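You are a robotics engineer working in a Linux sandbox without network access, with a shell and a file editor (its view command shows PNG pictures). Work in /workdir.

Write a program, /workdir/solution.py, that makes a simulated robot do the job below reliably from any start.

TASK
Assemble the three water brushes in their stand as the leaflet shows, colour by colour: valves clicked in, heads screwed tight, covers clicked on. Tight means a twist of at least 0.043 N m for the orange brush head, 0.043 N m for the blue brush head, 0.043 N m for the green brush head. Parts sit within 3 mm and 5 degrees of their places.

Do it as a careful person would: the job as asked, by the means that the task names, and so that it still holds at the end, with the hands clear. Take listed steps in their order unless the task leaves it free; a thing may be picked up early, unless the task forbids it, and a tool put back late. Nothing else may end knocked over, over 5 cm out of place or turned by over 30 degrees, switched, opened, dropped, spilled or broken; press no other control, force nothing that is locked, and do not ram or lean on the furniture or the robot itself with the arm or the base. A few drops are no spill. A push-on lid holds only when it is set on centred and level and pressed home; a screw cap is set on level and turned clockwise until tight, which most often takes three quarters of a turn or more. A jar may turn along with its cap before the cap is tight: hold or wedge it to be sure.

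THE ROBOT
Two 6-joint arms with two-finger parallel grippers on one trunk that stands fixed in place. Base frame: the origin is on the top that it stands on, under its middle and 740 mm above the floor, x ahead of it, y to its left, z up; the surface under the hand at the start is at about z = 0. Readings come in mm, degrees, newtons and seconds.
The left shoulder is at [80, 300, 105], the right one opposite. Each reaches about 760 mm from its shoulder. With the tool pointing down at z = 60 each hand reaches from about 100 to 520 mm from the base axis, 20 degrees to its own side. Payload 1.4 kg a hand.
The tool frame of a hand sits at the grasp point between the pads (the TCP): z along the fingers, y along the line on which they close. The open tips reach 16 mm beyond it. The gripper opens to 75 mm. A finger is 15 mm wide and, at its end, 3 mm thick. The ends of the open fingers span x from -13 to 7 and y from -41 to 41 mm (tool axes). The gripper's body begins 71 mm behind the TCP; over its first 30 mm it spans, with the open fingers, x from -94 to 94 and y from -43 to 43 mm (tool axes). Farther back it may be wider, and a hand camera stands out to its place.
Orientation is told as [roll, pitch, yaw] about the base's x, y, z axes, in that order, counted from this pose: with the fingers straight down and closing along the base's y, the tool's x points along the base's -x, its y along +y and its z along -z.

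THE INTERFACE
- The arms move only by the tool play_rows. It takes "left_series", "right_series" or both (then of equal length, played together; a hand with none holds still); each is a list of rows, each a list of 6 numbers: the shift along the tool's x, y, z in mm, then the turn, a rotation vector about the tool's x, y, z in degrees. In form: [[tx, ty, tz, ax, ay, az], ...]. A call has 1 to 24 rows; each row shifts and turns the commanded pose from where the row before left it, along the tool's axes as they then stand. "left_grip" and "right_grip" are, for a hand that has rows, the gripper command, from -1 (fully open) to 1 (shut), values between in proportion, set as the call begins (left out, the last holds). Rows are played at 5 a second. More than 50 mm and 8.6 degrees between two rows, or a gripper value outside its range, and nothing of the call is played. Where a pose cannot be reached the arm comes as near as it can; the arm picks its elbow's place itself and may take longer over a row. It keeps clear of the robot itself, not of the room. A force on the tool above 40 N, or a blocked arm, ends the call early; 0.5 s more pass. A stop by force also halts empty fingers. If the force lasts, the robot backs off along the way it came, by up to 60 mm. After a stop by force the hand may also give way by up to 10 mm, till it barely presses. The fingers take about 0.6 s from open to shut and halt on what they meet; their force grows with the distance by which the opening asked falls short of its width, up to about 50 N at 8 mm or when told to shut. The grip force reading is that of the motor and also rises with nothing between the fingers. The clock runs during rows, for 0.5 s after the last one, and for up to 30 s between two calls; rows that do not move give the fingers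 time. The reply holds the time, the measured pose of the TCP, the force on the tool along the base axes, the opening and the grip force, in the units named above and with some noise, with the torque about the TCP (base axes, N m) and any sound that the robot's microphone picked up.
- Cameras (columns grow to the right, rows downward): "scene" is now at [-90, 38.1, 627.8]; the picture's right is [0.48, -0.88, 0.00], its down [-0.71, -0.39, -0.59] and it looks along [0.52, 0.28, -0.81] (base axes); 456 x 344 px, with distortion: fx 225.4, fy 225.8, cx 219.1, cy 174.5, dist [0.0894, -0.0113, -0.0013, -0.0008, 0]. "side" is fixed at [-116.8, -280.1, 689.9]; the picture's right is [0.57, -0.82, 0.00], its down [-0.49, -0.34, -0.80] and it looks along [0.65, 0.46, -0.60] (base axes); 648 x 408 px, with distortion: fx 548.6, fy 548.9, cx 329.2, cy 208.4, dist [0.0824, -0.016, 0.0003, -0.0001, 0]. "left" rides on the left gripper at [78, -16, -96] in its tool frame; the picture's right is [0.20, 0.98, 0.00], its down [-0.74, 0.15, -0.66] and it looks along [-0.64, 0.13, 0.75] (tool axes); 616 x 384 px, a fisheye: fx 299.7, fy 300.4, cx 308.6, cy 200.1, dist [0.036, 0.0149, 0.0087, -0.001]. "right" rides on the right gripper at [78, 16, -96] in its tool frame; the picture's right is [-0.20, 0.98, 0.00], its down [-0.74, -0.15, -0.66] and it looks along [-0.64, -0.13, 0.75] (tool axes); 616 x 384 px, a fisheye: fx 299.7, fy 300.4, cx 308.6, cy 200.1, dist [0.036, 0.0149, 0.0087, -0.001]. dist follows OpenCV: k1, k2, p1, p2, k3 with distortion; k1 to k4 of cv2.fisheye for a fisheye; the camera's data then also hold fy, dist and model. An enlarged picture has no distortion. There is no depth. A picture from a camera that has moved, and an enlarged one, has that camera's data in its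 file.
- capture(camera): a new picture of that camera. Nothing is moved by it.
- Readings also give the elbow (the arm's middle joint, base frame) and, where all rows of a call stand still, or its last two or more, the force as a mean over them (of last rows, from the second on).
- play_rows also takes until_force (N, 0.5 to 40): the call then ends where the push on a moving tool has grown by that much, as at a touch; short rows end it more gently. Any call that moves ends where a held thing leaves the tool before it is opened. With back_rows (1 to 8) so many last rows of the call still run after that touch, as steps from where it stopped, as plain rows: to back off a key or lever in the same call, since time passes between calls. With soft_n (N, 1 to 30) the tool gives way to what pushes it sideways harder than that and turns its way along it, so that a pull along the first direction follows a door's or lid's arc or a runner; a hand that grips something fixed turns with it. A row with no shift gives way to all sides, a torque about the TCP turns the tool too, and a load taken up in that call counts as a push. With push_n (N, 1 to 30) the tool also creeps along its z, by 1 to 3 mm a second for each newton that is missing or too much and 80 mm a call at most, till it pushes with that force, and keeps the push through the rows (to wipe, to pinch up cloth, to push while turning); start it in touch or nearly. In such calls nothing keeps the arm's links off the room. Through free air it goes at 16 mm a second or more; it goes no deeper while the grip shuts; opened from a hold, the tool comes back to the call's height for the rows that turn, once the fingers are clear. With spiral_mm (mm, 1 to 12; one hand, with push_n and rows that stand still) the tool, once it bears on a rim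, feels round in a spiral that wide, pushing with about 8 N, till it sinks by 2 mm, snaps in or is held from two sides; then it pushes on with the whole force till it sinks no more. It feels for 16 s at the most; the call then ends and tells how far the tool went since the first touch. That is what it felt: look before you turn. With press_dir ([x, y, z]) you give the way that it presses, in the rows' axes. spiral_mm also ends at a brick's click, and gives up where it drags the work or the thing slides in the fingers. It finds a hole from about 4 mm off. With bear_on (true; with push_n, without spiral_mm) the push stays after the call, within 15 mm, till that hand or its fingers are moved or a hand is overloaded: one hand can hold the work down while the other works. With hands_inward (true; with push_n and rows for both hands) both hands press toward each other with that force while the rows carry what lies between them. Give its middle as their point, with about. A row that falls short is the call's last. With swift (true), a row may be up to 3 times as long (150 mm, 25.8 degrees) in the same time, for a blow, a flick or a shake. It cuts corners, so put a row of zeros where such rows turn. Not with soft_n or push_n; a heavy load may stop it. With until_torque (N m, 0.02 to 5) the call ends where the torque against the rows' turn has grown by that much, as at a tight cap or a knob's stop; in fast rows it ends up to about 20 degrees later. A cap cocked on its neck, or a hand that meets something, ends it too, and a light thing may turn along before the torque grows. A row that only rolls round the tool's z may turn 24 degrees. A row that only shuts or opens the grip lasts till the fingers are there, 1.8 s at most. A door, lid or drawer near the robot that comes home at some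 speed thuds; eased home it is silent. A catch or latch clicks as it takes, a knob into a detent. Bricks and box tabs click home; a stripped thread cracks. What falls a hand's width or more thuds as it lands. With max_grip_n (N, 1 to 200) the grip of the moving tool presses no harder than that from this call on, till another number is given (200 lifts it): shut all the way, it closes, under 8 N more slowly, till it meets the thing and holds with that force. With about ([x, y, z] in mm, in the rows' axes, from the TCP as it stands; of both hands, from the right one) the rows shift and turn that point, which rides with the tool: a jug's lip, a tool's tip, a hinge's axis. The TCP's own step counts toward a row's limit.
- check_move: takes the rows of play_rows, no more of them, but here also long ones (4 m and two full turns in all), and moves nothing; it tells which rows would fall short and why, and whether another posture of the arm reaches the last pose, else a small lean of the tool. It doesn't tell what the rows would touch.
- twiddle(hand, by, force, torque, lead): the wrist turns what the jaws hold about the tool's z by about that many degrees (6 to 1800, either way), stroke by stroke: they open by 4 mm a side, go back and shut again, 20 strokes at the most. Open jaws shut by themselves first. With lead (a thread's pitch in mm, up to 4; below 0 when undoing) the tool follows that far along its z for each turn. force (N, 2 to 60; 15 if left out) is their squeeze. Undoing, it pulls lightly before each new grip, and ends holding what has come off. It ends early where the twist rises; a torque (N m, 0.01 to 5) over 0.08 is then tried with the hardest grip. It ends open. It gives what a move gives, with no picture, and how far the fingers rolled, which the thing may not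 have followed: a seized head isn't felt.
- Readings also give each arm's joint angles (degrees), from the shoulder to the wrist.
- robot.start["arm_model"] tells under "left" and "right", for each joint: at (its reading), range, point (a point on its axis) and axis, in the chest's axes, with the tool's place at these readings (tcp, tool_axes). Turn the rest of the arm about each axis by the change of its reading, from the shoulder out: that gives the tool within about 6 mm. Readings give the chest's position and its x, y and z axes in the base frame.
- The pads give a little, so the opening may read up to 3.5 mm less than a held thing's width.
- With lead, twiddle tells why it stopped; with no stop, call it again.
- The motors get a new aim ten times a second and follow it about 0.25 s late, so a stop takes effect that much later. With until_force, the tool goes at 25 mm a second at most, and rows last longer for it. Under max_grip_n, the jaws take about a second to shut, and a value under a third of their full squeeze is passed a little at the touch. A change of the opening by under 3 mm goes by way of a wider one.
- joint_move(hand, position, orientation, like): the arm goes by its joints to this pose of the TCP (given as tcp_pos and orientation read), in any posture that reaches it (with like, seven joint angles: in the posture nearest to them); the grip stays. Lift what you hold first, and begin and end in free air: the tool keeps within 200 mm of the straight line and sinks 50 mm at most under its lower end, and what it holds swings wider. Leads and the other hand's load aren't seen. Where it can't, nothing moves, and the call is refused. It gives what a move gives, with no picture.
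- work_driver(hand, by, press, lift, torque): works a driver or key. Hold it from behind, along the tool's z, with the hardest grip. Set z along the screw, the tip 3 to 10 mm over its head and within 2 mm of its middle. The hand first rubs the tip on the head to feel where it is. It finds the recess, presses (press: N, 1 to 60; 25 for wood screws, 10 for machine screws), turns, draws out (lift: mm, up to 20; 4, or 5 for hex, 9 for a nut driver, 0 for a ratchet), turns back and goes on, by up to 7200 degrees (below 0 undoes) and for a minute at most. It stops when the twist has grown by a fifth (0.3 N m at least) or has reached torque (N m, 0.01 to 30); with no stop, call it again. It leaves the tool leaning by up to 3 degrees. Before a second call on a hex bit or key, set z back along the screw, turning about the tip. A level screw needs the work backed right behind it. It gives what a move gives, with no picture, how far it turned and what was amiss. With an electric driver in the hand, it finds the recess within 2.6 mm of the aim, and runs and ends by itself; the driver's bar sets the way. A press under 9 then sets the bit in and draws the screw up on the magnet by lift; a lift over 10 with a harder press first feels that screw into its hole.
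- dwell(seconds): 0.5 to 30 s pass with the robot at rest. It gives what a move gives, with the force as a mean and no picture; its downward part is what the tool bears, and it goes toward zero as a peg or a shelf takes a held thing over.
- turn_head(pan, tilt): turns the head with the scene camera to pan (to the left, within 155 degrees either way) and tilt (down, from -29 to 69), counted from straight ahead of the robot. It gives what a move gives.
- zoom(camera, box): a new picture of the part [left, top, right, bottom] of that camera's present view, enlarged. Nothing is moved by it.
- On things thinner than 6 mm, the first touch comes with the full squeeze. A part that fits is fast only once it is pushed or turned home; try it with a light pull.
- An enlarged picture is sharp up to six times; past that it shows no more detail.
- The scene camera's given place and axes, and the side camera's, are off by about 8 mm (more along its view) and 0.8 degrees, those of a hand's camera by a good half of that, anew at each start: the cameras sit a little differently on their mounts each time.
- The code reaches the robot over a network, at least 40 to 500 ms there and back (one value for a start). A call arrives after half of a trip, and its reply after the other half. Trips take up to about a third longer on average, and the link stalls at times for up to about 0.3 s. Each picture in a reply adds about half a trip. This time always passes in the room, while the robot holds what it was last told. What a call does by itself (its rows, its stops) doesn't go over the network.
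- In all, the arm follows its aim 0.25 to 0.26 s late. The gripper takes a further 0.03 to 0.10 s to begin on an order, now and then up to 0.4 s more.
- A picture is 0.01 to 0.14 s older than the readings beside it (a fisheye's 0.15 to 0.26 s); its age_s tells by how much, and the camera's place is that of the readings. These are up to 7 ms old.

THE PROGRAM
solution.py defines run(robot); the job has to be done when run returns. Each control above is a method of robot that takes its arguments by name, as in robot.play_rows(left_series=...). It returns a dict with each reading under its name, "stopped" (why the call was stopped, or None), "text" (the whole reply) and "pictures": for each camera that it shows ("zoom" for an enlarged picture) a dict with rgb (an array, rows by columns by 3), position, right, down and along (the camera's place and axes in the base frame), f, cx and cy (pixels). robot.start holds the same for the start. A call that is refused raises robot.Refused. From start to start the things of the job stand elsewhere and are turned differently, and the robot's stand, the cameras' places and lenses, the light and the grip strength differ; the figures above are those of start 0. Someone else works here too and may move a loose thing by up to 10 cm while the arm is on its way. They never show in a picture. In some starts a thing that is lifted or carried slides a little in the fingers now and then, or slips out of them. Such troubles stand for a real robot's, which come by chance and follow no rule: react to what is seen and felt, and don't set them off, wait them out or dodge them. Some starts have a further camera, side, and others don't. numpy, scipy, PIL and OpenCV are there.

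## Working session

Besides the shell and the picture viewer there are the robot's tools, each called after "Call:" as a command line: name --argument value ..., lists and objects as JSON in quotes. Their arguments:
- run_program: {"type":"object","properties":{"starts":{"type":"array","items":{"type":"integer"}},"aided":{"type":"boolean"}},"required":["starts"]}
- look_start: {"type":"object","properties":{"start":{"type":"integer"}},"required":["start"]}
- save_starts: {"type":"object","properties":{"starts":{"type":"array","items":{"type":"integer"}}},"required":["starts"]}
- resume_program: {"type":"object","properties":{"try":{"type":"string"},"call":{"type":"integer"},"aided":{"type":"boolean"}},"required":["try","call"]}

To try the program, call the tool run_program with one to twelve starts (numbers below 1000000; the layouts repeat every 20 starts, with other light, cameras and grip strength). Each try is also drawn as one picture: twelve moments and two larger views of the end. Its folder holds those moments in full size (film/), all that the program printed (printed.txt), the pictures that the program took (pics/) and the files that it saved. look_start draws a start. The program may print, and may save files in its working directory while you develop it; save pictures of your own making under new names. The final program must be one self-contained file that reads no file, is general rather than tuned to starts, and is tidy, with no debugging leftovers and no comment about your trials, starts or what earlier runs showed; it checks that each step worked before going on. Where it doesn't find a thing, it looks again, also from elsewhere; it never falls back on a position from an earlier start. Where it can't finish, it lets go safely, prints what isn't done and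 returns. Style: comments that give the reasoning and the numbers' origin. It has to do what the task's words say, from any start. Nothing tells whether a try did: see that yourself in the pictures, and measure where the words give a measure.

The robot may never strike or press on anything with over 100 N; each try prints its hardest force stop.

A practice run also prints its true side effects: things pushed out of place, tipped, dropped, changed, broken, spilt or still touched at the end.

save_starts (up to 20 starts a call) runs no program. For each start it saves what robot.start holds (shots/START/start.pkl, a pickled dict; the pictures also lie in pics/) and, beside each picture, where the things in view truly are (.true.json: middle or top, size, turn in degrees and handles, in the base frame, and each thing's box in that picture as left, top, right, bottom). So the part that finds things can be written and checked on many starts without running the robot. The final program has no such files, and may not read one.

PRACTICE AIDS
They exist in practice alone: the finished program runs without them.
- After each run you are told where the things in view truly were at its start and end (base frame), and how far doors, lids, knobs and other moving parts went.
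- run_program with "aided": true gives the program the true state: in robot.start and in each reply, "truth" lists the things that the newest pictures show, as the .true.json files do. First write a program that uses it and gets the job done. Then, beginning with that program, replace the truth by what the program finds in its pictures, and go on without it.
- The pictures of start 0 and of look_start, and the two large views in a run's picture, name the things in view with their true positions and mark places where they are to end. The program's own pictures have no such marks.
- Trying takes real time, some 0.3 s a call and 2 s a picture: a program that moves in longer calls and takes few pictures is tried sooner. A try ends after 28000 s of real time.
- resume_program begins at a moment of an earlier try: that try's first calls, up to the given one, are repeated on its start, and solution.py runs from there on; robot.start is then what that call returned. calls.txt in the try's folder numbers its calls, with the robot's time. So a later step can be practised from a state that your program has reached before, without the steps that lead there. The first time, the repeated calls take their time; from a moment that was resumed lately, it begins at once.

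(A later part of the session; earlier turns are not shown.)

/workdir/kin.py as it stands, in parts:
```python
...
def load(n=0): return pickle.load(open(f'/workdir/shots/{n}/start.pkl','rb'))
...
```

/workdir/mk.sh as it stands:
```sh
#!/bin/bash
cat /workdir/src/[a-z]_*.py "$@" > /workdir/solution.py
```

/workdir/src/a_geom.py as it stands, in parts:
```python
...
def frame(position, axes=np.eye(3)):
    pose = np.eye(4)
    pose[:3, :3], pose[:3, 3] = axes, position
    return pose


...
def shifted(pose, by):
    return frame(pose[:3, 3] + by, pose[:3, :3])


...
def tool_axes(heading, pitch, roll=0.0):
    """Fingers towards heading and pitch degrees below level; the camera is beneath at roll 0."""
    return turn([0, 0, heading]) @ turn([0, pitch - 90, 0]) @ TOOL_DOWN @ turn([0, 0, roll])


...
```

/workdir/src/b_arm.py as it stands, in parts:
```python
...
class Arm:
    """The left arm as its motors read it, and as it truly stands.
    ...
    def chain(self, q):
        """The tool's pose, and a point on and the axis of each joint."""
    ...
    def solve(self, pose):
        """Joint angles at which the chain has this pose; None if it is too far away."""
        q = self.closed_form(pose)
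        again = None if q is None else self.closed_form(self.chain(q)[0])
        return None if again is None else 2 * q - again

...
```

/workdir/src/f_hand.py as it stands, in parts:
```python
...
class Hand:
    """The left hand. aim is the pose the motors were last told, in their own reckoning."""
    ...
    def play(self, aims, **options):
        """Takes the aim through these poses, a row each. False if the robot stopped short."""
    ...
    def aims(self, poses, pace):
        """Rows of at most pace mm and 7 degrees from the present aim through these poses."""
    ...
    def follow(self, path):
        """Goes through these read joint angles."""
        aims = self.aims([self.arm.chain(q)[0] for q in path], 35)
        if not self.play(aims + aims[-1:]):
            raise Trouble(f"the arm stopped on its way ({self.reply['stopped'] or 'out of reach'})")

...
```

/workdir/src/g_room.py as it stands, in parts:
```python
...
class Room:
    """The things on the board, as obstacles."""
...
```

```bash
cd /workdir && cat src/e_calib.py src/f_hand.py src/g_room.py
```

```text
# ---------------------------------------------------------------- calibration on the stand

def seat_camera(hand):
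    """Finds how the camera sits on the hand, from where it sees the open fingertips."""
    arm, tool = hand.arm, hand.pose
    views = [hand.zoom(place(tool, [[7, side * hand.opening / 2, 0]]), 25) for side in (-1, 1)]
    for view in views:
        view.hand[:] = 0
    lever = views[0].eye - tool[:3, 3]
    fit = Fit(views, Fingers(hand.opening), views[0].tool, spread_of(4, 0.5, lever=lever), 6)
    if fit.support < 0.6:
        return False
    arm.errors[8:] = arm.expected[8:] = gap(inverse(fit.pose) @ views[0].pose, arm.mount)
    effect = np.kron(np.eye(2), tool[:3, :3].T)
    effect[:3, 3:] = tool[:3, :3].T @ np.radians(np.cross(np.eye(3), lever).T)
    arm.doubt[8:, 8:] = effect @ (fit.spread + spread_of(0.3, 0.2)) @ effect.T
    return True


def calibrate(arm, sightings, stand):
    """Sets the arm's errors so that all sightings of the stand agree, and gives the stand's pose.

    A sighting is (read joint angles, the camera's pose, a Fit of the stand from there).
    """
    measured = []
    for q, camera, fit in sightings:
        # Play in the joints moves the camera by about 0.5 mm and 0.12 degrees from pose to pose.
        spread = fit.spread + spread_of(0.5, 0.12, lever=camera[:3, 3] - fit.pose[:3, 3])
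        measured.append((q, camera, fit.pose, inverse(np.linalg.cholesky(spread))))

    trust = inverse(np.linalg.cholesky(arm.doubt))

    def misses(x):
        errors, pose = x[:14], nudged(stand, np.r_[x[14:17], 0, 0, x[17]])
        rows = [weight @ gap(camera @ inverse(arm.true_pose(q, errors) @ arm.camera(errors)) @ pose, seen)
                for q, camera, seen, weight in measured]
        return np.concatenate(rows + [trust @ (errors - arm.expected), x[14:] / 30])

    best = least_squares(misses, np.r_[arm.errors, np.zeros(4)], loss="soft_l1", f_scale=2.0, max_nfev=15)
    arm.errors = best.x[:14]
    return nudged(stand, np.r_[best.x[14:17], 0, 0, best.x[17]]), best.fun[:6 * len(measured)]


# ---------------------------------------------------------------- moving the hand

def hand_points(opening, mount):
    """Points (x, y, z, radius) that cover fingers, palm, wrist and camera, in the tool frame."""
    rows = []
    for side in (-1, 1):
        corners = finger_corners(opening, side)
        for a, b in ((0, 2), (1, 3), (0, 6), (1, 4), (4, 7), (7, 8), (2, 5), (5, 9), (3, 10), (8, 10), (4, 10), (0, 9)):
            steps = 2 + int(np.linalg.norm(corners[a] - corners[b]) / 7)
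            rows += [np.r_[p, 0] for p in np.linspace(corners[a], corners[b], steps)]
    rows += [[x, y, -72, 12] for x in np.linspace(-84, -3, 6) for y in np.linspace(-40, 40, 5)]
    rows += [[-44, 0, z, 48] for z in (-115, -155, -195)]
    # The camera is a 24 mm cube behind its lens, on a stalk.
    rows += [np.r_[place(mount, [x, y, z]), 5] for x in (-9, 9) for y in (-9, 9) for z in (-21, -3)]
    rows += [[x, -12, -108, 9] for x in (10, 25, 40, 55, 70)]
    return np.array(rows, float)


class Hand:
    """The left hand. aim is the pose the motors were last told, in their own reckoning."""

    def __init__(self, robot):
        self.robot, self.arm = robot, Arm(robot.start)
        self.note(robot.start)
        self.aim = read_pose(robot.start)
        self.wide = self.view(robot.start["pictures"]["left"])

    def note(self, reply):
        self.reply, self.opening = reply, reply["left_opening"]
        q = np.array(reply["left_joint angles"])[JOINTS]
        exact = self.arm.solve(read_pose(reply))
        self.q = q if exact is None else exact

    @property
    def pose(self):
        return self.arm.true_pose(self.q)

    def points(self, opening=None):
        return hand_points(self.opening if opening is None else opening, self.arm.mount)

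    def view(self, picture):
        return View(picture, self.arm, self.q, self.opening)

    def look(self):
        self.wide = self.view(self.robot.capture(camera="left")["pictures"]["left"])
        return self.wide

    def zoom(self, points, margin):
        """An enlarged view that takes in these points, with margin mm to spare."""
        wide = self.wide
        wide.q = self.q
        wide.locate(self.arm)
        uv = wide.project(points)
        spare = margin * wide.focal[0] / np.linalg.norm(points - wide.eye, axis=1).min()
        half = np.clip(np.ptp(uv, axis=0).max() / 2 + spare, 50, 180)  # 50: six times, as sharp as it gets
        middle = np.clip((uv.min(0) + uv.max(0)) / 2, half, wide.size - half)
        box = [int(x) for x in np.r_[middle - half, middle + half]]
        return self.view(self.robot.zoom(camera="left", box=box)["pictures"]["zoom"])

    def play(self, aims, **options):
        """Takes the aim through these poses, a row each. False if the robot stopped short."""
        for first in range(0, len(aims), 24):
            rows = []
            for aim in aims[first:first + 24]:
                step = inverse(self.aim) @ aim
                rows.append(np.r_[step[:3, 3], turn_of(step[:3, :3])].tolist())
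                self.aim = aim
            self.note(self.robot.play_rows(left_series=rows, **options))
            short = "out of reach" in self.reply["text"]
            if self.reply["stopped"] or short or "push_n" in options:
                self.aim = read_pose(self.reply)  # the robot has set its aim anew
            if self.reply["stopped"] or short:
                return False
        return True

    def grip(self, opening, force=200):
        self.play([self.aim] * 2, left_grip=float(np.clip(1 - opening / 37.5, -1, 1)), max_grip_n=force)

    def aims(self, poses, pace):
        """Rows of at most pace mm and 7 degrees from the present aim through these poses."""
        aims = [self.aim]
        for pose in poses:
            start, step = aims[-1], gap(pose, aims[-1])
            count = int(max(np.linalg.norm(step[:3]) / pace, np.linalg.norm(step[3:]) / 7)) + 1
            aims += [nudged(start, step * (k + 1) / count) for k in range(count)]
        return aims[1:]

    def follow(self, path):
        """Goes through these read joint angles."""
        aims = self.aims([self.arm.chain(q)[0] for q in path], 35)
        if not self.play(aims + aims[-1:]):
            raise Trouble(f"the arm stopped on its way ({self.reply['stopped'] or 'out of reach'})")

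    def slide(self, goal, pace=8.0, **options):
        """Goes straight to a true pose nearby, keeping whatever lead the aim has over the tool."""
        q = self.arm.reach(goal)
        if q is None:
            raise Trouble("the arm does not reach there")
        aims = self.aims([nudged(self.aim, gap(self.arm.chain(q)[0], read_pose(self.reply)))], pace)
        return self.play(aims + aims[-1:], **options)

    def settle(self, goal, point=(0, 0, 0), within=(0.4, 1.0), tries=10):
        """Brings a point of the tool to where goal puts it, within (level, upright) mm.

        The joints stick by up to half a degree, so the aim is nudged on by most of the miss.
        """
        for _ in range(tries):
            pose = self.pose
            miss, tilt = place(goal, point) - place(pose, point), gap(goal, pose)[3:]
            if np.hypot(*miss[:2]) < within[0] and abs(miss[2]) < within[1] and np.linalg.norm(tilt) < 1.2:
                return True
            axes = turn(tilt * (0.6 if np.linalg.norm(tilt) > 0.7 else 0)) @ pose[:3, :3]
            self.slide(frame(place(pose, point) + 0.75 * miss - axes @ point, axes))
        return False


# ---------------------------------------------------------------- what stands where

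class Thing:
    """A part of a brush, and where it was last seen."""

    def __init__(self, colour, kind, shape):
        self.colour, self.kind, self.shape, self.pose = colour, kind, shape, None

    def __str__(self):
        return f"{self.colour} {self.kind}"

    def middle(self):
        return place(self.pose, [0, 0, self.shape.length / 2])


class Room:
    """The things on the board, as obstacles."""

    def __init__(self):
        self.stand = None
        self.things = {(colour, kind): Thing(colour, kind, shape) for colour in COLOURS
                       for kind, shape in (("barrel", BARREL), ("valve", VALVE), ("head", HEAD), ("cover", COVER))}

    @property
    def floor(self):
        """The board's height; before the stand is found, that of the table with a board on it."""
        return 10.0 if self.stand is None else self.stand[2, 3] - Stand.HEIGHT

    def clearance(self, points, apart=()):
        """How far balls (x, y, z, radius) keep from everything but the things in apart."""
        at, radii = points[..., :3], points[..., 3]
        distance = at[..., 2] - self.floor
        if self.stand is not None:
            local = place(inverse(self.stand), at)
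            for half, top in (((Stand.LENGTH / 2, Stand.WIDTH / 2), 0), (np.divide(Stand.PLATE, 2), -Stand.BLOCK)):
                outside = np.concatenate([abs(local[..., :2]) - half, local[..., 2:] - top], -1)
                distance = np.minimum(distance, np.linalg.norm(np.maximum(outside, 0), axis=-1)
                                      + np.minimum(outside.max(-1), 0))
        for thing in self.things.values():
            if thing.pose is not None and thing not in apart:
                local = place(inverse(thing.pose), at)
                length = thing.shape.length + (BRISTLES if thing.kind == "head" else 0)
                out = np.hypot(local[..., 0], local[..., 1]) - thing.shape.radius
                beyond = abs(local[..., 2] - length / 2) - length / 2
                distance = np.minimum(distance, np.hypot(np.maximum(out, 0), np.maximum(beyond, 0))
                                      + np.minimum(np.maximum(out, beyond), 0))
        return (distance - radii).min()

    def hiding(self, apart=(), also=()):
        """A test of which points the things, and the (shape, pose) pairs in also, hide from an eye."""
        blockers = [(t.shape, t.pose) for t in self.things.values() if t.pose is not None and t not in apart]

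        def hidden(points, eye):
            blocked = np.zeros(len(points), bool)
            for shape, pose in blockers + list(also):
                back = inverse(pose)
                blocked |= shape.blocks(place(back, points), place(back, eye), 0.8)
            return blocked
        return hidden


BRISTLES = 17.0


def carried(pose, points):
    return np.c_[place(pose, points[:, :3]), points[:, 3]]


def route(arm, room, start, goal, points, apart=(), margin=18.0):
    """Joint angles from start to goal, with shoulder and elbow raised as little as keeps clear."""
    def clear(path):
        return min(room.clearance(carried(arm.true_pose(q), points), apart) for q in path)

    def leg(a, b):
        return list(np.linspace(a, b, int(abs(b - a).max() / 3) + 2)[1:])

    def raised(q, by):
        return np.r_[q[0], q[1] - 0.6 * by, max(q[2] - by, min(q[2], 30)), q[3:]]

    least = [min(margin, clear([q]) - 1) for q in (start, goal)]
    for a, b in sorted(itertools.product((0, 6, 12, 20, 30), repeat=2), key=sum):
        rise, level, sink = leg(start, raised(start, a)), leg(raised(start, a), raised(goal, b)), leg(raised(goal, b), goal)
        if clear(level) >= min(margin, max(least) + a + b) and clear(rise) >= least[0] and clear(sink) >= least[1]:
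            return rise + level + sink
    raise Trouble("there is no clear way for the arm")
```

```bash
cd /workdir && cat src/z_dev.py e1.py dev.py
```

```text
import pickle
np.set_printoptions(precision=2,suppress=True,linewidth=200)
LOG=open('log.txt','w')
def P(*a): print(*a,file=LOG,flush=True)
KEEP=[]
_note=Hand.note
def note(s,r):
    _note(s,r)
    extra=[l for l in r['text'].split('\n') if l and not l.startswith(('time_s','left_','right_','chest','head pan','left joints allow'))]
    P('   .',r['time_s'],r['stopped'] or '',s.pose[:3,3],'lead',(s.aim[:3,3]-np.array(r['left_tcp_pos'])).round(1) if hasattr(s,'aim') else '','F',r['left_contact_force'],r['left_wrist_torque'],'g',r['left_opening'],r['left_gripper_force'],' | '.join(extra)[:400])
Hand.note=note
def keep(v,tag='',**k):
    KEEP.append(dict(rgb=v.rgb,focal=v.focal,centre=v.centre,fisheye=v.fisheye,q=v.q,opening=v.opening,pose=v.pose,tool=v.tool,tag=tag,**k)); P('pic',len(KEEP)-1,tag); return v
def save(**k): pickle.dump(dict(k,pics=KEEP),open('keep.pkl','wb'))
def truthy(room):
    T={'barrel':dict(blue=(721,129),orange=(721,189),green=(721,249)),'valve':dict(orange=(335,130),green=(335,190),blue=(335,250)),
       'head':dict(green=(270,130),blue=(270,190),orange=(270,250)),'cover':dict(blue=(205,130),orange=(205,190),green=(205,250))}
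    W=room.stand@inverse(frame([485,180,49]))
    for (c,k),t in room.things.items():
        x,y=T[k][c]; t.pose=W@(along([x+52,y,22],[-1,0,0]) if k=='barrel' else frame([x,y,10 if k=='valve' else 9]))
def sight_pose(arm,target,axes,distance,beyond=18):
    cam=arm.camera(); ray=axes@cam[:3,:3]@turn([beyond,0,0])@UP
    return frame(target-distance*ray-axes@cam[:3,3],axes)
CAL=[(-10,66,0,230),(-55,60,0,210),(40,58,0,210),(-80,45,180,240),(-75,58,0,200),(0,45,0,220),(-30,55,45,210),(-5,50,-50,210)]
def devcal(hand,room):
    arm=hand.arm; S=[]; room.stand=frame([485,180,49]); truthy(room); P('seat',seat_camera(hand),arm.errors)
    for i,(h,p,r,d) in enumerate(CAL):
        pose=sight_pose(arm,room.stand[:3,3],tool_axes(h,p,r),d); q=arm.reach(pose,2)
        if q is None or room.clearance(carried(pose,hand.points()))<25: P('skip',i); continue
        hand.follow(route(arm,room,hand.q,q,hand.points(),margin=40)); v=keep(hand.look(),'cal')
        best=None
        for roll in ((-6,-3,0,3,6) if len(S)<2 else (0,)):
          for dz in ((-20,0,20) if len(S)<1 else (0,)):
            ray=unit(room.stand[:3,3]-v.eye)
            f=Fit([v],STAND,nudged(room.stand,np.r_[ray*dz,ray*roll]),spread_of(15,6) if len(S)<3 else spread_of(4,2),45 if len(S)<2 else 12)
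            if best is None or f.support>best.support: best=f
        f=Fit([v],STAND,best.pose,spread_of(15,6),3)
        if f.support>.75: S.append((v.q,v.pose,f)); room.stand,res=calibrate(arm,S,room.stand); truthy(room); P('cal',f.support,arm.errors,room.stand[:3,3],res.std())
        else: P('cal failed',f.support)

def state(hand,room,**k): return repr(dict(errors=hand.arm.errors.round(4).tolist(),mount=hand.arm.mount.round(6).tolist(),stand=room.stand.round(6).tolist(),things={key:t.pose.round(6).tolist() for key,t in room.things.items() if t.pose is not None},**k))
def other(hand,cam,Q,half,tag=''):
    c=hand.robot.start['pictures'].get(cam) or hand.robot.capture(camera=cam)['pictures'][cam]
    X=(np.array(Q)-c['position'])@np.c_[c['right'],c['down'],c['along']]; x=X[:2]/X[2]; u=x*(1+c['dist'][0]*(x@x))*c['f']+[c['cx'],c['cy']]
    z=hand.robot.zoom(camera=cam,box=[int(u[0]-half),int(u[1]-half),int(u[0]+half),int(u[1]+half)])['pictures']['zoom']
    KEEP.append(dict(rgb=z['rgb'],tag=tag,plain=True)); P('pic',len(KEEP)-1,cam,tag)
CORNER=np.array([7.,0,16])
def travel(hand,room,pose,extra=None,apart=()):
    q=hand.arm.reach(pose,1)
    if q is None: raise Trouble('unreachable')
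    pts=hand.points() if extra is None else np.vstack([hand.points(),extra])
    hand.follow(route(hand.arm,room,hand.q,q,pts,apart))
def barrel_grasp(t,yaw,pitch):
    ax=-t.pose[:3,2]; R=tool_axes(np.degrees(np.arctan2(ax[1],ax[0]))+yaw,pitch)
    return frame(place(t.pose,[0,0,91.5])-5.5*UP-R@CORNER,R)
def see_lying(hand,room,t,reach=6):
    v=hand.zoom(place(t.pose,[[0,0,104],[0,0,0]]),14)
    f=Fit([v],BARREL,t.pose,spread_of([3,3,1.5],[.4,.4,2],lever=t.pose[:3,2]*90),reach,room.hiding([t]))
    keep(v,f'lying {f.support:.2f}',items=[('BARREL',f.pose)]); P('lying',f.support,gap(f.pose,t.pose),place(f.pose,[0,0,91.5])); t.pose=f.pose
def pick_barrel(hand,room,t):
    arm=hand.arm; best=None
    for yaw in sorted(range(-30,31,2),key=abs):
        for pitch in range(50,33,-1):
            G=barrel_grasp(t,yaw,pitch); H=shifted(G,[-8,0,25]); qs=[arm.reach(x,3) for x in (G,H)]
            if all(q is not None and q[2]>27 for q in qs):
                c=room.clearance(carried(G,hand.points(30)),[t])
                if c>3: best=(yaw,pitch,c)
                break
        if best: break
    P('plan',best); yaw,pitch,_=best
    hand.grip(28)
    travel(hand,room,shifted(barrel_grasp(t,yaw,pitch),[-8,0,25])); see_lying(hand,room,t)
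    hand.settle(shifted(barrel_grasp(t,yaw,pitch),[0,0,10]),CORNER,(.8,1.5)); see_lying(hand,room,t,3)
    hand.settle(barrel_grasp(t,yaw,pitch),CORNER,(.6,.8)); see_lying(hand,room,t,3)
    hand.grip(0,10 if yaw else 200); keep(hand.zoom(place(t.pose,[[0,0,104],[0,0,0]]),14),'shut')
    hold=inverse(hand.pose)@t.pose
    hand.slide(shifted(hand.pose,[-3,0,18]),4); hand.grip(0); hand.slide(shifted(hand.pose,[-15,0,15]))
    R=tool_axes(0,pitch); hold=along(CORNER+R.T@[91.5,0,5.5],R.T@[-1,0,0]); return hold
def see_held(hand,room,t,hold,v=None,reach=3):
    T=hand.pose; pose=T@hold
    v=v or hand.zoom(place(pose,[[0,0,0],[0,0,t.shape.length]]),14); T=v.tool; pose=T@hold
    f=Fit([v],t.shape,pose,spread_of([1.5,.4,1.5],[1,4,1],T[:3,:3],place(T,CORNER)-pose[:3,3]),reach)
    new=inverse(T)@f.pose; P('held',f.support,f.seen,gap(new,hold),np.sqrt(np.diag(f.spread))); return new,v,f
def run(robot):
    hand=Hand(robot); room=Room(); arm=hand.arm
    try:
        devcal(hand,room); P(state(hand,room))
        t=room.things['blue','barrel']; k=1
        hold=pick_barrel(hand,room,t); t.pose=None
        hold,v,f=see_held(hand,room,t,hold); keep(v,'held',items=[('BARREL',f.pose)])
        def over(h,heading=-80):
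            R=tool_axes(heading,45,180); a=R@hold[:3,2]; w=np.cross(a,UP); R=turn(unit(w)*angle(a,UP))@R
            return frame(place(room.stand,Stand.HOLES[k])+h*UP-R@hold[:3,3],R)
        extra=np.c_[place(hold,[[0,0,z] for z in range(6,100,10)]),np.full(10,8)]
        travel(hand,room,over(22),extra); keep(hand.look(),'wide')
        for h in (8,3,3,3,3,3):
            hole=place(room.stand,Stand.HOLES[k])
            v=hand.zoom(np.array([hole+[-60,0,0],hole+[60,0,0]]),10)
            hold,v,f=see_held(hand,room,t,hold,v)
            g=Fit([v],STAND,room.stand,spread_of([1.5,1.5,1],.25),4,room.hiding(also=[(BARREL,f.pose)])); room.stand=g.pose
            keep(v,f'over {f.support:.2f} {g.support:.2f}',items=[('BARREL',f.pose),('STAND',g.pose)])
            miss=f.pose[:3,3]-place(g.pose,Stand.HOLES[k]); P('miss',miss,angle(f.pose[:3,2],g.pose[:3,2]))
            if np.hypot(*miss[:2])<.35 and miss[2]<4.5: break
            hand.settle(over(h),hold[:3,3],(.25,1))
        other(hand,'side',[485,180,70],50,'over')
        for i in range(8):
            hand.slide(shifted(hand.pose,[0,0,-3 if i<3 else -6]),2); P('bottom',place(inverse(room.stand),place(hand.pose,hold[:3,3])))
            if i in(2,7): other(hand,'side',[485,180,70],50,'down'); keep(hand.zoom(place(hand.pose@hold,[[0,0,0],[0,0,104]]),14),'down')
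        P(state(hand,room,hold=hold.tolist()))
    finally: save()
"offline helpers"
import glob,pickle,numpy as np,cv2
np.set_printoptions(precision=2,suppress=True,linewidth=200)
for f in sorted(glob.glob('/workdir/src/[a-y]_*.py')): exec(compile(open(f).read(),f,'exec'))
from kin import load
from mont import mont,rundir
def oldview(c,arm): return View(c,arm,np.array(c['r']['left_joint angles'])[JOINTS],c['r']['left_opening'])
def draw(v,items,scale=1,hidden=None,mask=False):
    im=np.ascontiguousarray(v.rgb[:,:,::-1])
    if mask: im=im.copy(); im[cv2.morphologyEx(v.hand,cv2.MORPH_GRADIENT,np.ones((3,3)))>0]=(255,255,0)
    im=cv2.resize(im,None,fx=scale,fy=scale,interpolation=cv2.INTER_CUBIC)
    for k,(sh,pose) in enumerate(items):
        P,T,ok=sh.outline(pose,v.eye); ok=ok&v.shows(P)
        if hidden: ok&=~hidden(P,v.eye)
        for u in v.project(P[ok]): cv2.circle(im,tuple(np.round(((u+.5)*scale-.5)*16).astype(int)),14,[(255,0,255),(0,255,255),(0,0,255)][k%3],-1,cv2.LINE_AA,4)
    return np.ascontiguousarray(im[::-1,::-1])
def kept(n,st=None):
    d=glob.glob(f'/workdir/runs/{int(n):03d}_*' if st is None else f'/workdir/runs/{int(n):03d}_start{st}')[0]
    K=pickle.load(open(d+'/keep.pkl','rb')); return K
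class _A:
    def __init__(s,d): s.d=d; s.mount=np.eye(4)
    def solve(s,*a): return None
    def true_pose(s,q): return s.d['tool']
    def camera(s): return inverse(s.d['tool'])@s.d['pose']
def view_of(d):
    pic=dict(rgb=d['rgb'],f=d['focal'][0],fy=d['focal'][1],cx=d['centre'][0],cy=d['centre'][1],position=d['pose'][:3,3],right=d['pose'][:3,0],down=d['pose'][:3,1],along=d['pose'][:3,2])
    if d['fisheye'] is not None: pic.update(model='fisheye',dist=d['fisheye'])
    return View(pic,_A(d),d['q'],d['opening'])
def show(K,idx,cols=3,size=(560,560),path='/workdir/v/a.png'):
    ims=[]
    for i in idx:
        d=K['pics'][i]; ims.append(np.ascontiguousarray(d['rgb'][:,:,::-1]) if d.get('plain') else draw(view_of(d),[(globals()[n],p) for n,p in d.get('items',[])]))
    mont(ims,cols,size,path,labels=[f"{i} {K['pics'][i]['tag']}" for i in idx])
```

```bash
cd /workdir && cat runs/014_start0/log.txt | cut -c1-260 | tail -75; cat mont.py pl.py
```

```text
   . 0.0  [393.33 296.14 108.44] lead  F [-0.4, 0.1, 0.7] [0.0, 0.02, -0.03] g 74.9 0.0 
seat True [ 0.    0.    0.    0.    0.    0.    0.    0.22  3.47  1.27 -5.32 -0.11  0.29  0.  ]
   . 3.6  [434.22 186.   146.24] lead [ 0.2 -0.9  1. ] F [2.6, 0.0, 0.1] [0.0, 0.02, 0.0] g 74.9 0.0 
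pic 0 cal
cal 1.0 [ 0.   -0.01 -0.01 -0.27  1.06 -0.62 -0.    0.22  3.47  1.26 -5.32 -0.11  0.29  0.  ] [482.9  182.82  43.38] 0.01850225888071052
   . 9.6  [454.95 219.23 124.88] lead [ 0.4 -0.9 -1.3] F [-1.3, 0.7, -0.7] [-0.01, 0.01, 0.04] g 74.9 0.0 
pic 1 cal
cal 0.9854651162790697 [-0.   -0.41  0.01  1.11  0.26 -2.52 -0.11  0.22  3.64  1.14 -5.03 -0.17  0.13 -0.03] [476.01 183.38  48.54] 0.5030307872156938
   . 16.0  [427.02 178.73 124.46] lead [ 0.1 -0.2 -2.1] F [-0.8, 1.2, -0.7] [-0.04, 0.01, -0.02] g 74.9 0.2 
   . 19.9  [440.62 151.22 127.56] lead [ 0.1 -0.4 -0.5] F [-1.8, 1.1, -1.1] [-0.02, -0.02, -0.03] g 74.9 0.1 
pic 2 cal
cal 0.9943977591036415 [-0.   -0.47 -0.01  0.92  0.19 -2.89 -0.02  0.18  3.72  1.11 -4.76 -0.19 -0.01 -0.08] [478.39 182.46  46.56] 0.6210574192758258
   . 26.1  [477.96 247.32 174.72] lead [ 1.2 -0.2 -0.9] F [-0.3, -1.3, 0.0] [0.01, -0.03, 0.01] g 74.9 0.1 
   . 28.0  [470.93 258.68 141.  ] lead [-1.1  0.3 -2.1] F [-0.6, -0.6, 1.1] [0.0, -0.01, 0.02] g 74.9 0.0 
pic 3 cal
cal 0.985632183908046 [-0.   -0.18 -0.18  0.43  0.28 -2.72  0.04  0.16  3.32  1.01 -4.88 -0.21  0.06 -0.05] [481.87 181.43  44.02] 0.7712379110920092
   . 34.3  [434.91 229.71 122.11] lead [-0.9 -0.   0.7] F [0.8, 1.3, 0.2] [0.0, 0.03, 0.03] g 74.9 0.1 
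   . 39.8  [462.3  223.82 111.55] lead [ 0.1 -0.1  2.3] F [0.7, -0.3, -0.4] [0.01, 0.04, 0.0] g 74.9 0.1 
   . 41.5  [468.75 220.04 114.28] lead [ 1.2 -0.1  2.2] F [-0.8, 0.6, -1.0] [-0.01, 0.04, -0.02] g 74.9 0.1 
pic 4 cal
cal 0.9801136363636364 [-0.   -0.15 -0.14  0.43  0.25 -2.63  0.03  0.17  3.42  1.03 -4.87 -0.21 -0.01 -0.07] [481.57 181.28  43.53] 0.785936180438615
   . 47.6  [417.7  187.36 108.51] lead [-0.1 -0.   1.3] F [1.4, -0.9, -0.3] [0.0, 0.07, -0.04] g 74.9 0.0 
   . 49.9  [408.22 178.56 111.12] lead [-0.7 -0.5  1.4] F [1.0, -0.1, -0.4] [-0.01, 0.01, -0.01] g 74.9 0.1 
pic 5 cal
cal 0.9901960784313726 [-0.   -0.07 -0.19  0.73  0.25 -2.65  0.01  0.14  3.42  1.07 -4.84 -0.19 -0.02 -0.07] [481.14 181.31  44.92] 0.7519618978879786
   . 56.2  [447.74 200.11 175.49] lead [0.3 0.7 0.6] F [-2.3, 1.1, -1.8] [-0.07, -0.05, -0.04] g 74.9 0.1 
   . 58.1  [433.59 205.95 121.06] lead [-0.1  0.8 -1.7] F [0.2, 0.3, 0.2] [0.01, -0.01, -0.04] g 74.9 0.0 
pic 6 cal
cal 0.9614325068870524 [ 0.   -0.02 -0.28  0.79  0.23 -2.79  0.02  0.14  3.32  1.15 -4.83 -0.15 -0.06 -0.08] [481.39 181.47  44.92] 0.7980780351608912
   . 64.4  [423.37 192.55 142.4 ] lead [1.1 0.6 2.7] F [2.3, -0.5, 1.2] [0.06, 0.03, -0.03] g 74.9 0.1 
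   . 69.1  [423.87 184.98 117.92] lead [-0.1  0.  -1.5] F [-0.3, -0.4, 0.5] [-0.03, 0.04, 0.0] g 74.9 0.1 
pic 7 cal
cal 0.9862258953168044 [-0.   -0.05 -0.26  0.75  0.21 -2.73  0.02  0.14  3.23  1.15 -4.9  -0.16 -0.01 -0.09] [481.47 181.43  45.01] 0.772712395393832
{'errors': [-0.0, -0.0469, -0.2558, 0.7493, 0.2128, -2.7279, 0.0175, 0.135, 3.2262, 1.1496, -4.8974, -0.1597, -0.0076, -0.0942], 'mount': [[0.20418, -0.736998, -0.644317, 77.722063], [0.978933, 0.154154, 0.13389, -16.203961], [0.000647, -0.658081, 0.752947, -9
plan (0, 48, np.float64(7.5))
   . 71.2  [423.9  184.6  117.37] lead [-0.1  0.3 -0.8] F [0.0, 0.2, 1.0] [0.01, 0.04, -0.05] g 28.1 0.0 
   . 76.8  [632.33 138.34 131.49] lead [-1.1 -1.  -2.1] F [-4.1, 1.0, -1.7] [-0.02, 0.01, 0.01] g 28.1 0.0 
   . 79.5  [664.56 131.97  53.24] lead [-0.1 -1.5  0.8] F [0.7, 0.1, 0.2] [0.01, 0.0, 0.03] g 28.1 0.0 
pic 8 lying 0.82
lying 0.8187250996015937 [ 0.16 -0.46  2.24 -0.   -0.18  0.12] [678.15 129.85  19.96]
   . 81.3  [671.25 128.86  47.58] lead [-0.6  0.1 -2.7] F [-6.9, 2.0, -1.2] [-0.01, -0.05, -0.04] g 28.1 0.0 
   . 82.4  [672.33 129.66  43.6 ] lead [-0.6  0.  -3.6] F [0.8, -0.2, 1.4] [0.0, 0.01, 0.0] g 28.1 0.0 
   . 83.5  [672.47 129.87  40.97] lead [-0.6 -0.  -2.9] F [-0.4, -0.1, 0.8] [0.0, 0.08, 0.01] g 28.1 0.0 
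pic 9 lying 0.76
lying 0.7619047619047619 [ 1.53  0.63 -0.28  0.   -0.04  0.08] [679.68 130.36  19.62]
   . 85.1  [672.83 129.92  29.98] lead [0.3 0.3 0.5] F [4.3, -1.3, 1.1] [0.01, 0.06, 0.0] g 28.1 0.1 
   . 86.4  [674.39 129.89  33.23] lead [-0.1  0.7 -2.3] F [-3.8, 1.0, 0.3] [-0.02, -0.01, -0.01] g 28.1 0.0 
   . 87.5  [673.5  130.42  27.57] lead [0.5 0.5 1.5] F [-1.3, -0.2, -0.8] [0.0, 0.03, 0.03] g 28.1 0.0 
   . 88.6  [675.21 130.28  34.03] lead [-0.5  0.6 -2.6] F [-3.1, -0.3, -0.7] [-0.04, 0.01, 0.02] g 28.1 0.4 
   . 89.7  [672.96 130.63  24.3 ] lead [0.8 0.3 4.7] F [2.0, -0.6, 0.3] [-0.01, -0.03, 0.01] g 28.1 0.1 
   . 90.9  [673.4  128.93  30.58] lead [1.3 1.8 3.1] F [6.3, -1.5, 0.0] [0.01, 0.02, 0.02] g 28.1 0.2 
   . 92.0  [675.36 131.19  35.44] lead [-0.1  0.6 -1.8] F [3.4, -2.0, 0.4] [0.03, 0.06, 0.01] g 28.1 0.1 
   . 93.1  [675.29 130.79  34.3 ] lead [-0.9  0.4 -4.2] F [-2.0, 1.3, -0.2] [0.0, -0.07, 0.04] g 28.1 0.0 
   . 94.2  [673.13 130.84  24.06] lead [0.3 0.  3.4] F [1.8, -1.4, 0.3] [0.0, 0.04, -0.02] g 28.1 0.1 
   . 95.3  [676.16 129.77  38.46] lead [-1.8  0.7 -6.1] F [-1.5, 0.4, 0.2] [-0.04, -0.02, 0.0] g 28.1 0.0 
pic 10 lying 0.76
lying 0.7584830339321357 [-0.34  0.17 -0.24 -0.    0.05  0.03] [679.34 130.48  19.46]
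   . 97.2  [676.05 130.77  38.38] lead [-1.7 -0.3 -6. ] F [-1.4, 0.2, 0.0] [0.01, 0.0, 0.0] g 11.8 49.6 
pic 11 shut
   . 99.4  [672.35 131.41  52.22] lead [-1.1 -0.9 -1.9] F [-1.5, 0.5, -0.1] [-0.01, 0.0, -0.01] g 11.8 49.9 
   . 100.5  [672.35 131.41  52.33] lead [-1.1 -0.9 -2. ] F [-1.5, 0.1, -0.6] [0.0, -0.02, 0.0] g 11.8 50.6 
   . 102.0  [657.27 132.6   63.22] lead [-1.  -2.1  2.2] F [4.3, -1.0, 1.1] [0.02, 0.04, -0.01] g 11.8 50.0 
held 0.18232044198895028 181 [ 1.62 -1.75  1.33 -0.25  0.56  0.74] [0.41 0.29 0.37 0.97 0.23 0.17]
pic 12 held
   . 107.9  [516.88 180.88 177.95] lead [-1.   0.5  3.9] F [3.5, -0.3, 0.8] [0.05, 0.01, 0.0] g 11.8 49.7 
   . 110.8 stopped in row 9 (left hand): the held thing left the tool; the commanded pose is now the measured one [479.41 192.67 165.86] lead [-1.1  0.6 -2.1] F [0.3, 0.0, -0.4] [0.03, 0.0, -0.01] g 0.0 35.7 heard: thud | stopped in row 9 (left hand): the held
import sys,pickle,glob,cv2,numpy as np
def lastrun(k=1): return sorted(glob.glob('/workdir/runs/*'),key=lambda s:int(s.split('/')[-1].split('_')[0]))[-k]
def rundir(n): return glob.glob(f'/workdir/runs/{int(n):03d}_*')[0]
def mont(ims,cols,size,path='/workdir/v/a.png',labels=None):
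    out=[]
    for i,im in enumerate(ims):
        h,w=im.shape[:2]; s=min(size[0]/w,size[1]/h); t=np.zeros((size[1],size[0],3),np.uint8)
        im=cv2.resize(im,(int(w*s),int(h*s)),interpolation=cv2.INTER_AREA if s<1 else cv2.INTER_CUBIC); t[:im.shape[0],:im.shape[1]]=im
        if labels: cv2.putText(t,str(labels[i]),(4,14),0,0.45,(0,255,255),1)
        out.append(t)
    while len(out)%cols: out.append(np.zeros_like(out[0]))
    cv2.imwrite(path,np.vstack([np.hstack(out[i:i+cols]) for i in range(0,len(out),cols)]))
if __name__=='__main__':
    L=pickle.load(open(rundir(sys.argv[1])+'/log.pkl','rb'))
    if len(sys.argv)==2:
        for i,c in enumerate(L): print(i,c['cam'],c['tag'],c['rgb'].shape,c['f'])
    else:
        idx=eval(sys.argv[2]); cols=int(sys.argv[3]); size=eval(sys.argv[4])
        mont([np.ascontiguousarray(L[i]['rgb'][::-1,::-1,::-1] if L[i]['cam']=='left' else L[i]['rgb'][:,:,::-1]) for i in idx],cols,size,labels=[f"{i} {L[i]['tag']}" for i in idx])
import numpy as np,cv2
def plot(series,size=(400,260),title='',lim=None):
    "series: list of (x,y,colour)"
    im=np.full((size[1],size[0],3),255,np.uint8)
    X=np.concatenate([np.asarray(s[0],float) for s in series]);Y=np.concatenate([np.asarray(s[1],float) for s in series])
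    x0,x1,y0,y1=X.min(),X.max(),Y.min(),Y.max()
    if lim: y0,y1=lim
    f=lambda x,y:np.c_[30+(np.asarray(x)-x0)/(x1-x0+1e-9)*(size[0]-40),size[1]-20-(np.asarray(y)-y0)/(y1-y0+1e-9)*(size[1]-40)].astype(np.int32)
    if y0<0<y1: cv2.polylines(im,[f([x0,x1],[0,0])],False,(200,200,200),1)
    for x,y,c in series:
        u=f(x,y); cv2.polylines(im,[u],False,c,1,cv2.LINE_AA)
        for p in u: cv2.circle(im,tuple(p),1,c,-1)
    cv2.putText(im,f'{title} x[{x0:.2f},{x1:.2f}] y[{y0:.2f},{y1:.2f}]',(4,12),0,.4,(0,0,0),1)
    return im
```

View /workdir/start0/pics/000_side.png

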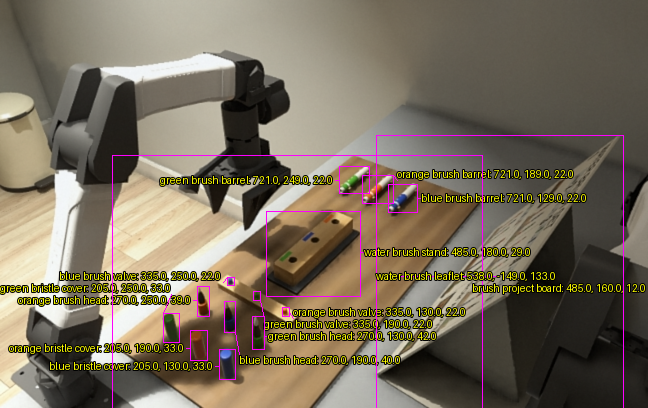

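```bash
cd /workdir && cat > e2.py <<'EOF'
def run(robot):
    hand=Hand(robot); room=Room(); arm=hand.arm; rng=np.random.default_rng(1); D=[]
    def go(aims,tag,**k):
        hand.play(aims,**k); qa=arm.solve(hand.aim); D.append(dict(tag=tag,qa=qa,q=hand.q.copy(),aim=hand.aim.copy(),pose=arm.chain(hand.q)[0],F=hand.reply['left_contact_force']))
    for name,G in (('far',frame([660,130,90],tool_axes(0,46))),('mid',frame([480,190,190],tool_axes(-20,60)))):
        hand.follow(list(np.linspace(hand.q,arm.solve(shifted(G,[0,0,20])),6)))
        for style,steps in (('fast',[8,7]),('lin2',[2]*7+[1]),('lin1',[1]*15),('exp',[4,3.2,2.4,1.8,1.2,.9,.6,.4,.25,.15,.1]),('lin.3',[.3]*20),('short',[1,1,.7,.5,.3,.2,.1])):
            for i in range(7):
                g=shifted(G,rng.normal(size=3)*1.5); H=sum(steps)
                go(hand.aims([shifted(g,[0,0,H])],5),'up')
                go([shifted(g,[0,0,H-s]) for s in np.cumsum(steps)],f'{name} {style}')
        q0=arm.solve(G)
        for j in (1,2):
            for n in (1,6):
                for s in [.1]*8+[-.1]*8:
                    q1=q0.copy(); q1[j]+=s
                    go([arm.chain(q0+(q1-q0)*(k+1)/n)[0] for k in range(n)],f'{name} j{j} n{n}'); q0=q1
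    pickle.dump(D,open('D.pkl','wb'))
EOF
./mk.sh e2.py
```

```text
(no output)
```

Call:
run_program --starts '[0,1]'

```text
start 0: the program crashed; ended at 0 s after 0 calls; force stops 0; side effects: none; picture: runs/015_start0/film.png
truly, at the start (base frame, mm): orange brush barrel middle [721.0, 189.0, 22.0], turned 90.0 degrees; blue brush barrel middle [721.0, 129.0, 22.0], turned 90.0 degrees; green brush barrel middle [721.0, 249.0, 22.0], turned 90.0 degrees; orange brush valve middle [335.0, 130.0, 22.0], turned 180.0 degrees; orange brush head middle [270.0, 250.0, 39.0], turned 180.0 degrees; orange bristle cover middle [205.0, 190.0, 33.0], turned 180.0 degrees; blue brush valve middle [335.0, 250.0, 22.0], turned 180.0 degrees; blue brush head middle [270.0, 190.0, 40.0], turned 180.0 degrees; blue bristle cover middle [205.0, 130.0, 33.0], turned 180.0 degrees; green brush valve middle [335.0, 190.0, 22.0], turned 180.0 degrees; green brush head middle [270.0, 130.0, 42.0], turned 180.0 degrees; green bristle cover middle [205.0, 250.0, 33.0], turned 180.0 degrees; water brush stand middle [485.0, 180.0, 29.0], turned 180.0 degrees; brush project board middle [485.0, 160.0, 12.0], turned 180.0 degrees; water brush leaflet middle [538.0, -149.0, 133.0], turned 178.0 degrees
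truly, at the end (base frame, mm): orange brush barrel middle [721.0, 189.0, 22.0], turned 90.0 degrees; blue brush barrel middle [721.0, 129.0, 22.0], turned 90.0 degrees; green brush barrel middle [721.0, 249.0, 22.0], turned 90.0 degrees; orange brush valve middle [335.0, 130.0, 22.0], turned 180.0 degrees; orange brush head middle [270.0, 250.0, 39.0], turned 180.0 degrees; orange bristle cover middle [205.0, 190.0, 33.0], turned 180.0 degrees; blue brush valve middle [335.0, 250.0, 22.0], turned 180.0 degrees; blue brush head middle [270.0, 190.0, 40.0], turned 180.0 degrees; blue bristle cover middle [205.0, 130.0, 33.0], turned 180.0 degrees; green brush valve middle [335.0, 190.0, 22.0], turned 180.0 degrees; green brush head middle [270.0, 130.0, 42.0], turned 180.0 degrees; green bristle cover middle [205.0, 250.0, 33.0], turned 180.0 degrees; water brush stand middle [485.0, 180.0, 29.0], turned 180.0 degrees; brush project board middle [485.0, 160.0, 12.0], turned 180.0 degrees; water brush leaflet middle [538.0, -149.0, 133.0], turned 178.0 degrees
Traceback (most recent call last):
  File "solution.py", line 772, in run
    hand.follow(list(np.linspace(hand.q,arm.solve(shifted(G,[0,0,20])),6)))
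                     ~~~~~~~~~~~^^^^^^^^^^^^^^^^^^^^^^^^^^^^^^^^^^^^^^^^^
TypeError: unsupported operand type(s) for -: 'NoneType' and 'float'

start 1: the program crashed; ended at 0 s after 0 calls; force stops 0; side effects: none; picture: runs/015_start1/film.png
truly, at the start (base frame, mm): orange brush barrel middle [721.0, 189.0, 22.0], turned 90.0 degrees; blue brush barrel middle [721.0, 129.0, 22.0], turned 90.0 degrees; green brush barrel middle [721.0, 249.0, 22.0], turned 90.0 degrees; orange brush valve middle [335.0, 130.0, 22.0], turned 180.0 degrees; orange brush head middle [270.0, 250.0, 39.0], turned 180.0 degrees; orange bristle cover middle [205.0, 190.0, 33.0], turned 180.0 degrees; blue brush valve middle [335.0, 250.0, 22.0], turned 180.0 degrees; blue brush head middle [270.0, 190.0, 40.0], turned 180.0 degrees; blue bristle cover middle [205.0, 130.0, 33.0], turned 180.0 degrees; green brush valve middle [335.0, 190.0, 22.0], turned 180.0 degrees; green brush head middle [270.0, 130.0, 42.0], turned 180.0 degrees; green bristle cover middle [205.0, 250.0, 33.0], turned 180.0 degrees; water brush stand middle [485.0, 180.0, 29.0], turned 180.0 degrees; brush project board middle [485.0, 160.0, 12.0], turned 180.0 degrees; water brush leaflet middle [531.0, -145.0, 133.0], turned -177.0 degrees
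truly, at the end (base frame, mm): orange brush barrel middle [721.0, 189.0, 22.0], turned 90.0 degrees; blue brush barrel middle [721.0, 129.0, 22.0], turned 90.0 degrees; green brush barrel middle [721.0, 249.0, 22.0], turned 90.0 degrees; orange brush valve middle [335.0, 130.0, 22.0], turned 180.0 degrees; orange brush head middle [270.0, 250.0, 39.0], turned 180.0 degrees; orange bristle cover middle [205.0, 190.0, 33.0], turned 180.0 degrees; blue brush valve middle [335.0, 250.0, 22.0], turned 180.0 degrees; blue brush head middle [270.0, 190.0, 40.0], turned 180.0 degrees; blue bristle cover middle [205.0, 130.0, 33.0], turned 180.0 degrees; green brush valve middle [335.0, 190.0, 22.0], turned 180.0 degrees; green brush head middle [270.0, 130.0, 42.0], turned 180.0 degrees; green bristle cover middle [205.0, 250.0, 33.0], turned 180.0 degrees; water brush stand middle [485.0, 180.0, 29.0], turned 180.0 degrees; brush project board middle [485.0, 160.0, 12.0], turned 180.0 degrees; water brush leaflet middle [531.0, -145.0, 133.0], turned -177.0 degrees
Traceback (most recent call last):
  File "solution.py", line 772, in run
    hand.follow(list(np.linspace(hand.q,arm.solve(shifted(G,[0,0,20])),6)))
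                     ~~~~~~~~~~~^^^^^^^^^^^^^^^^^^^^^^^^^^^^^^^^^^^^^^^^^
TypeError: unsupported operand type(s) for -: 'NoneType' and 'float'
```

```bash
cd /workdir && sed -i 's/frame(\[660,130,90\],tool_axes(0,46))/frame([668,130,62],tool_axes(0,44))/' e2.py && ./mk.sh e2.py && python -c "
from dev import *
s=load(0); a=Arm(s)
for z in (62,82): print(a.solve(frame([668,130,z],tool_axes(0,44))))
print(a.solve(frame([480,190,210],tool_axes(-20,60))))"
```

```text
[ 18.15  57.35  43.14  34.97 102.95  12.83]
[ 18.15  58.39  36.61  40.46 102.95  12.83]
[14.08 21.46 61.56 67.12 87.05 -5.14]
```

Call:
run_program --starts '[0,1]'

```text
start 0: the program ran to its end; ended at 532 s after 298 calls; force stops 0; side effects: none; picture: runs/016_start0/film.png
truly, at the start (base frame, mm): orange brush barrel middle [721.0, 189.0, 22.0], turned 90.0 degrees; blue brush barrel middle [721.0, 129.0, 22.0], turned 90.0 degrees; green brush barrel middle [721.0, 249.0, 22.0], turned 90.0 degrees; orange brush valve middle [335.0, 130.0, 22.0], turned 180.0 degrees; orange brush head middle [270.0, 250.0, 39.0], turned 180.0 degrees; orange bristle cover middle [205.0, 190.0, 33.0], turned 180.0 degrees; blue brush valve middle [335.0, 250.0, 22.0], turned 180.0 degrees; blue brush head middle [270.0, 190.0, 40.0], turned 180.0 degrees; blue bristle cover middle [205.0, 130.0, 33.0], turned 180.0 degrees; green brush valve middle [335.0, 190.0, 22.0], turned 180.0 degrees; green brush head middle [270.0, 130.0, 42.0], turned 180.0 degrees; green bristle cover middle [205.0, 250.0, 33.0], turned 180.0 degrees; water brush stand middle [485.0, 180.0, 29.0], turned 180.0 degrees; brush project board middle [485.0, 160.0, 12.0], turned 180.0 degrees; water brush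 leaflet middle [538.0, -149.0, 133.0], turned 178.0 degrees
truly, at the end (base frame, mm): orange brush barrel middle [721.0, 189.0, 22.0], turned 90.0 degrees; blue brush barrel middle [721.0, 129.0, 22.0], turned 90.0 degrees; green brush barrel middle [721.0, 249.0, 22.0], turned 90.0 degrees; orange brush valve middle [335.0, 130.0, 22.0], turned 180.0 degrees; orange brush head middle [270.0, 250.0, 39.0], turned 180.0 degrees; orange bristle cover middle [205.0, 190.0, 33.0], turned 180.0 degrees; blue brush valve middle [335.0, 250.0, 22.0], turned 180.0 degrees; blue brush head middle [270.0, 190.0, 40.0], turned 180.0 degrees; blue bristle cover middle [205.0, 130.0, 33.0], turned 180.0 degrees; green brush valve middle [335.0, 190.0, 22.0], turned 180.0 degrees; green brush head middle [270.0, 130.0, 42.0], turned 180.0 degrees; green bristle cover middle [205.0, 250.0, 33.0], turned 180.0 degrees; water brush stand middle [485.0, 180.0, 29.0], turned 180.0 degrees; brush project board middle [485.0, 160.0, 12.0], turned 180.0 degrees; water brush leaflet middle [538.0, -149.0, 133.0], turned 178.0 degrees

start 1: the program ran to its end; ended at 594 s after 298 calls; force stops 0; side effects: none; picture: runs/016_start1/film.png
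truly, at the start (base frame, mm): orange brush barrel middle [721.0, 189.0, 22.0], turned 90.0 degrees; blue brush barrel middle [721.0, 129.0, 22.0], turned 90.0 degrees; green brush barrel middle [721.0, 249.0, 22.0], turned 90.0 degrees; orange brush valve middle [335.0, 130.0, 22.0], turned 180.0 degrees; orange brush head middle [270.0, 250.0, 39.0], turned 180.0 degrees; orange bristle cover middle [205.0, 190.0, 33.0], turned 180.0 degrees; blue brush valve middle [335.0, 250.0, 22.0], turned 180.0 degrees; blue brush head middle [270.0, 190.0, 40.0], turned 180.0 degrees; blue bristle cover middle [205.0, 130.0, 33.0], turned 180.0 degrees; green brush valve middle [335.0, 190.0, 22.0], turned 180.0 degrees; green brush head middle [270.0, 130.0, 42.0], turned 180.0 degrees; green bristle cover middle [205.0, 250.0, 33.0], turned 180.0 degrees; water brush stand middle [485.0, 180.0, 29.0], turned 180.0 degrees; brush project board middle [485.0, 160.0, 12.0], turned 180.0 degrees; water brush leaflet middle [531.0, -145.0, 133.0], turned -177.0 degrees
truly, at the end (base frame, mm): orange brush barrel middle [721.0, 189.0, 22.0], turned 90.0 degrees; blue brush barrel middle [721.0, 129.0, 22.0], turned 90.0 degrees; green brush barrel middle [721.0, 249.0, 22.0], turned 90.0 degrees; orange brush valve middle [335.0, 130.0, 22.0], turned 180.0 degrees; orange brush head middle [270.0, 250.0, 39.0], turned 180.0 degrees; orange bristle cover middle [205.0, 190.0, 33.0], turned 180.0 degrees; blue brush valve middle [335.0, 250.0, 22.0], turned 180.0 degrees; blue brush head middle [270.0, 190.0, 40.0], turned 180.0 degrees; blue bristle cover middle [205.0, 130.0, 33.0], turned 180.0 degrees; green brush valve middle [335.0, 190.0, 22.0], turned 180.0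 degrees; green brush head middle [270.0, 130.0, 42.0], turned 180.0 degrees; green bristle cover middle [205.0, 250.0, 33.0], turned 180.0 degrees; water brush stand middle [485.0, 180.0, 29.0], turned 180.0 degrees; brush project board middle [485.0, 160.0, 12.0], turned 180.0 degrees; water brush leaflet middle [531.0, -145.0, 133.0], turned -177.0 degrees
```

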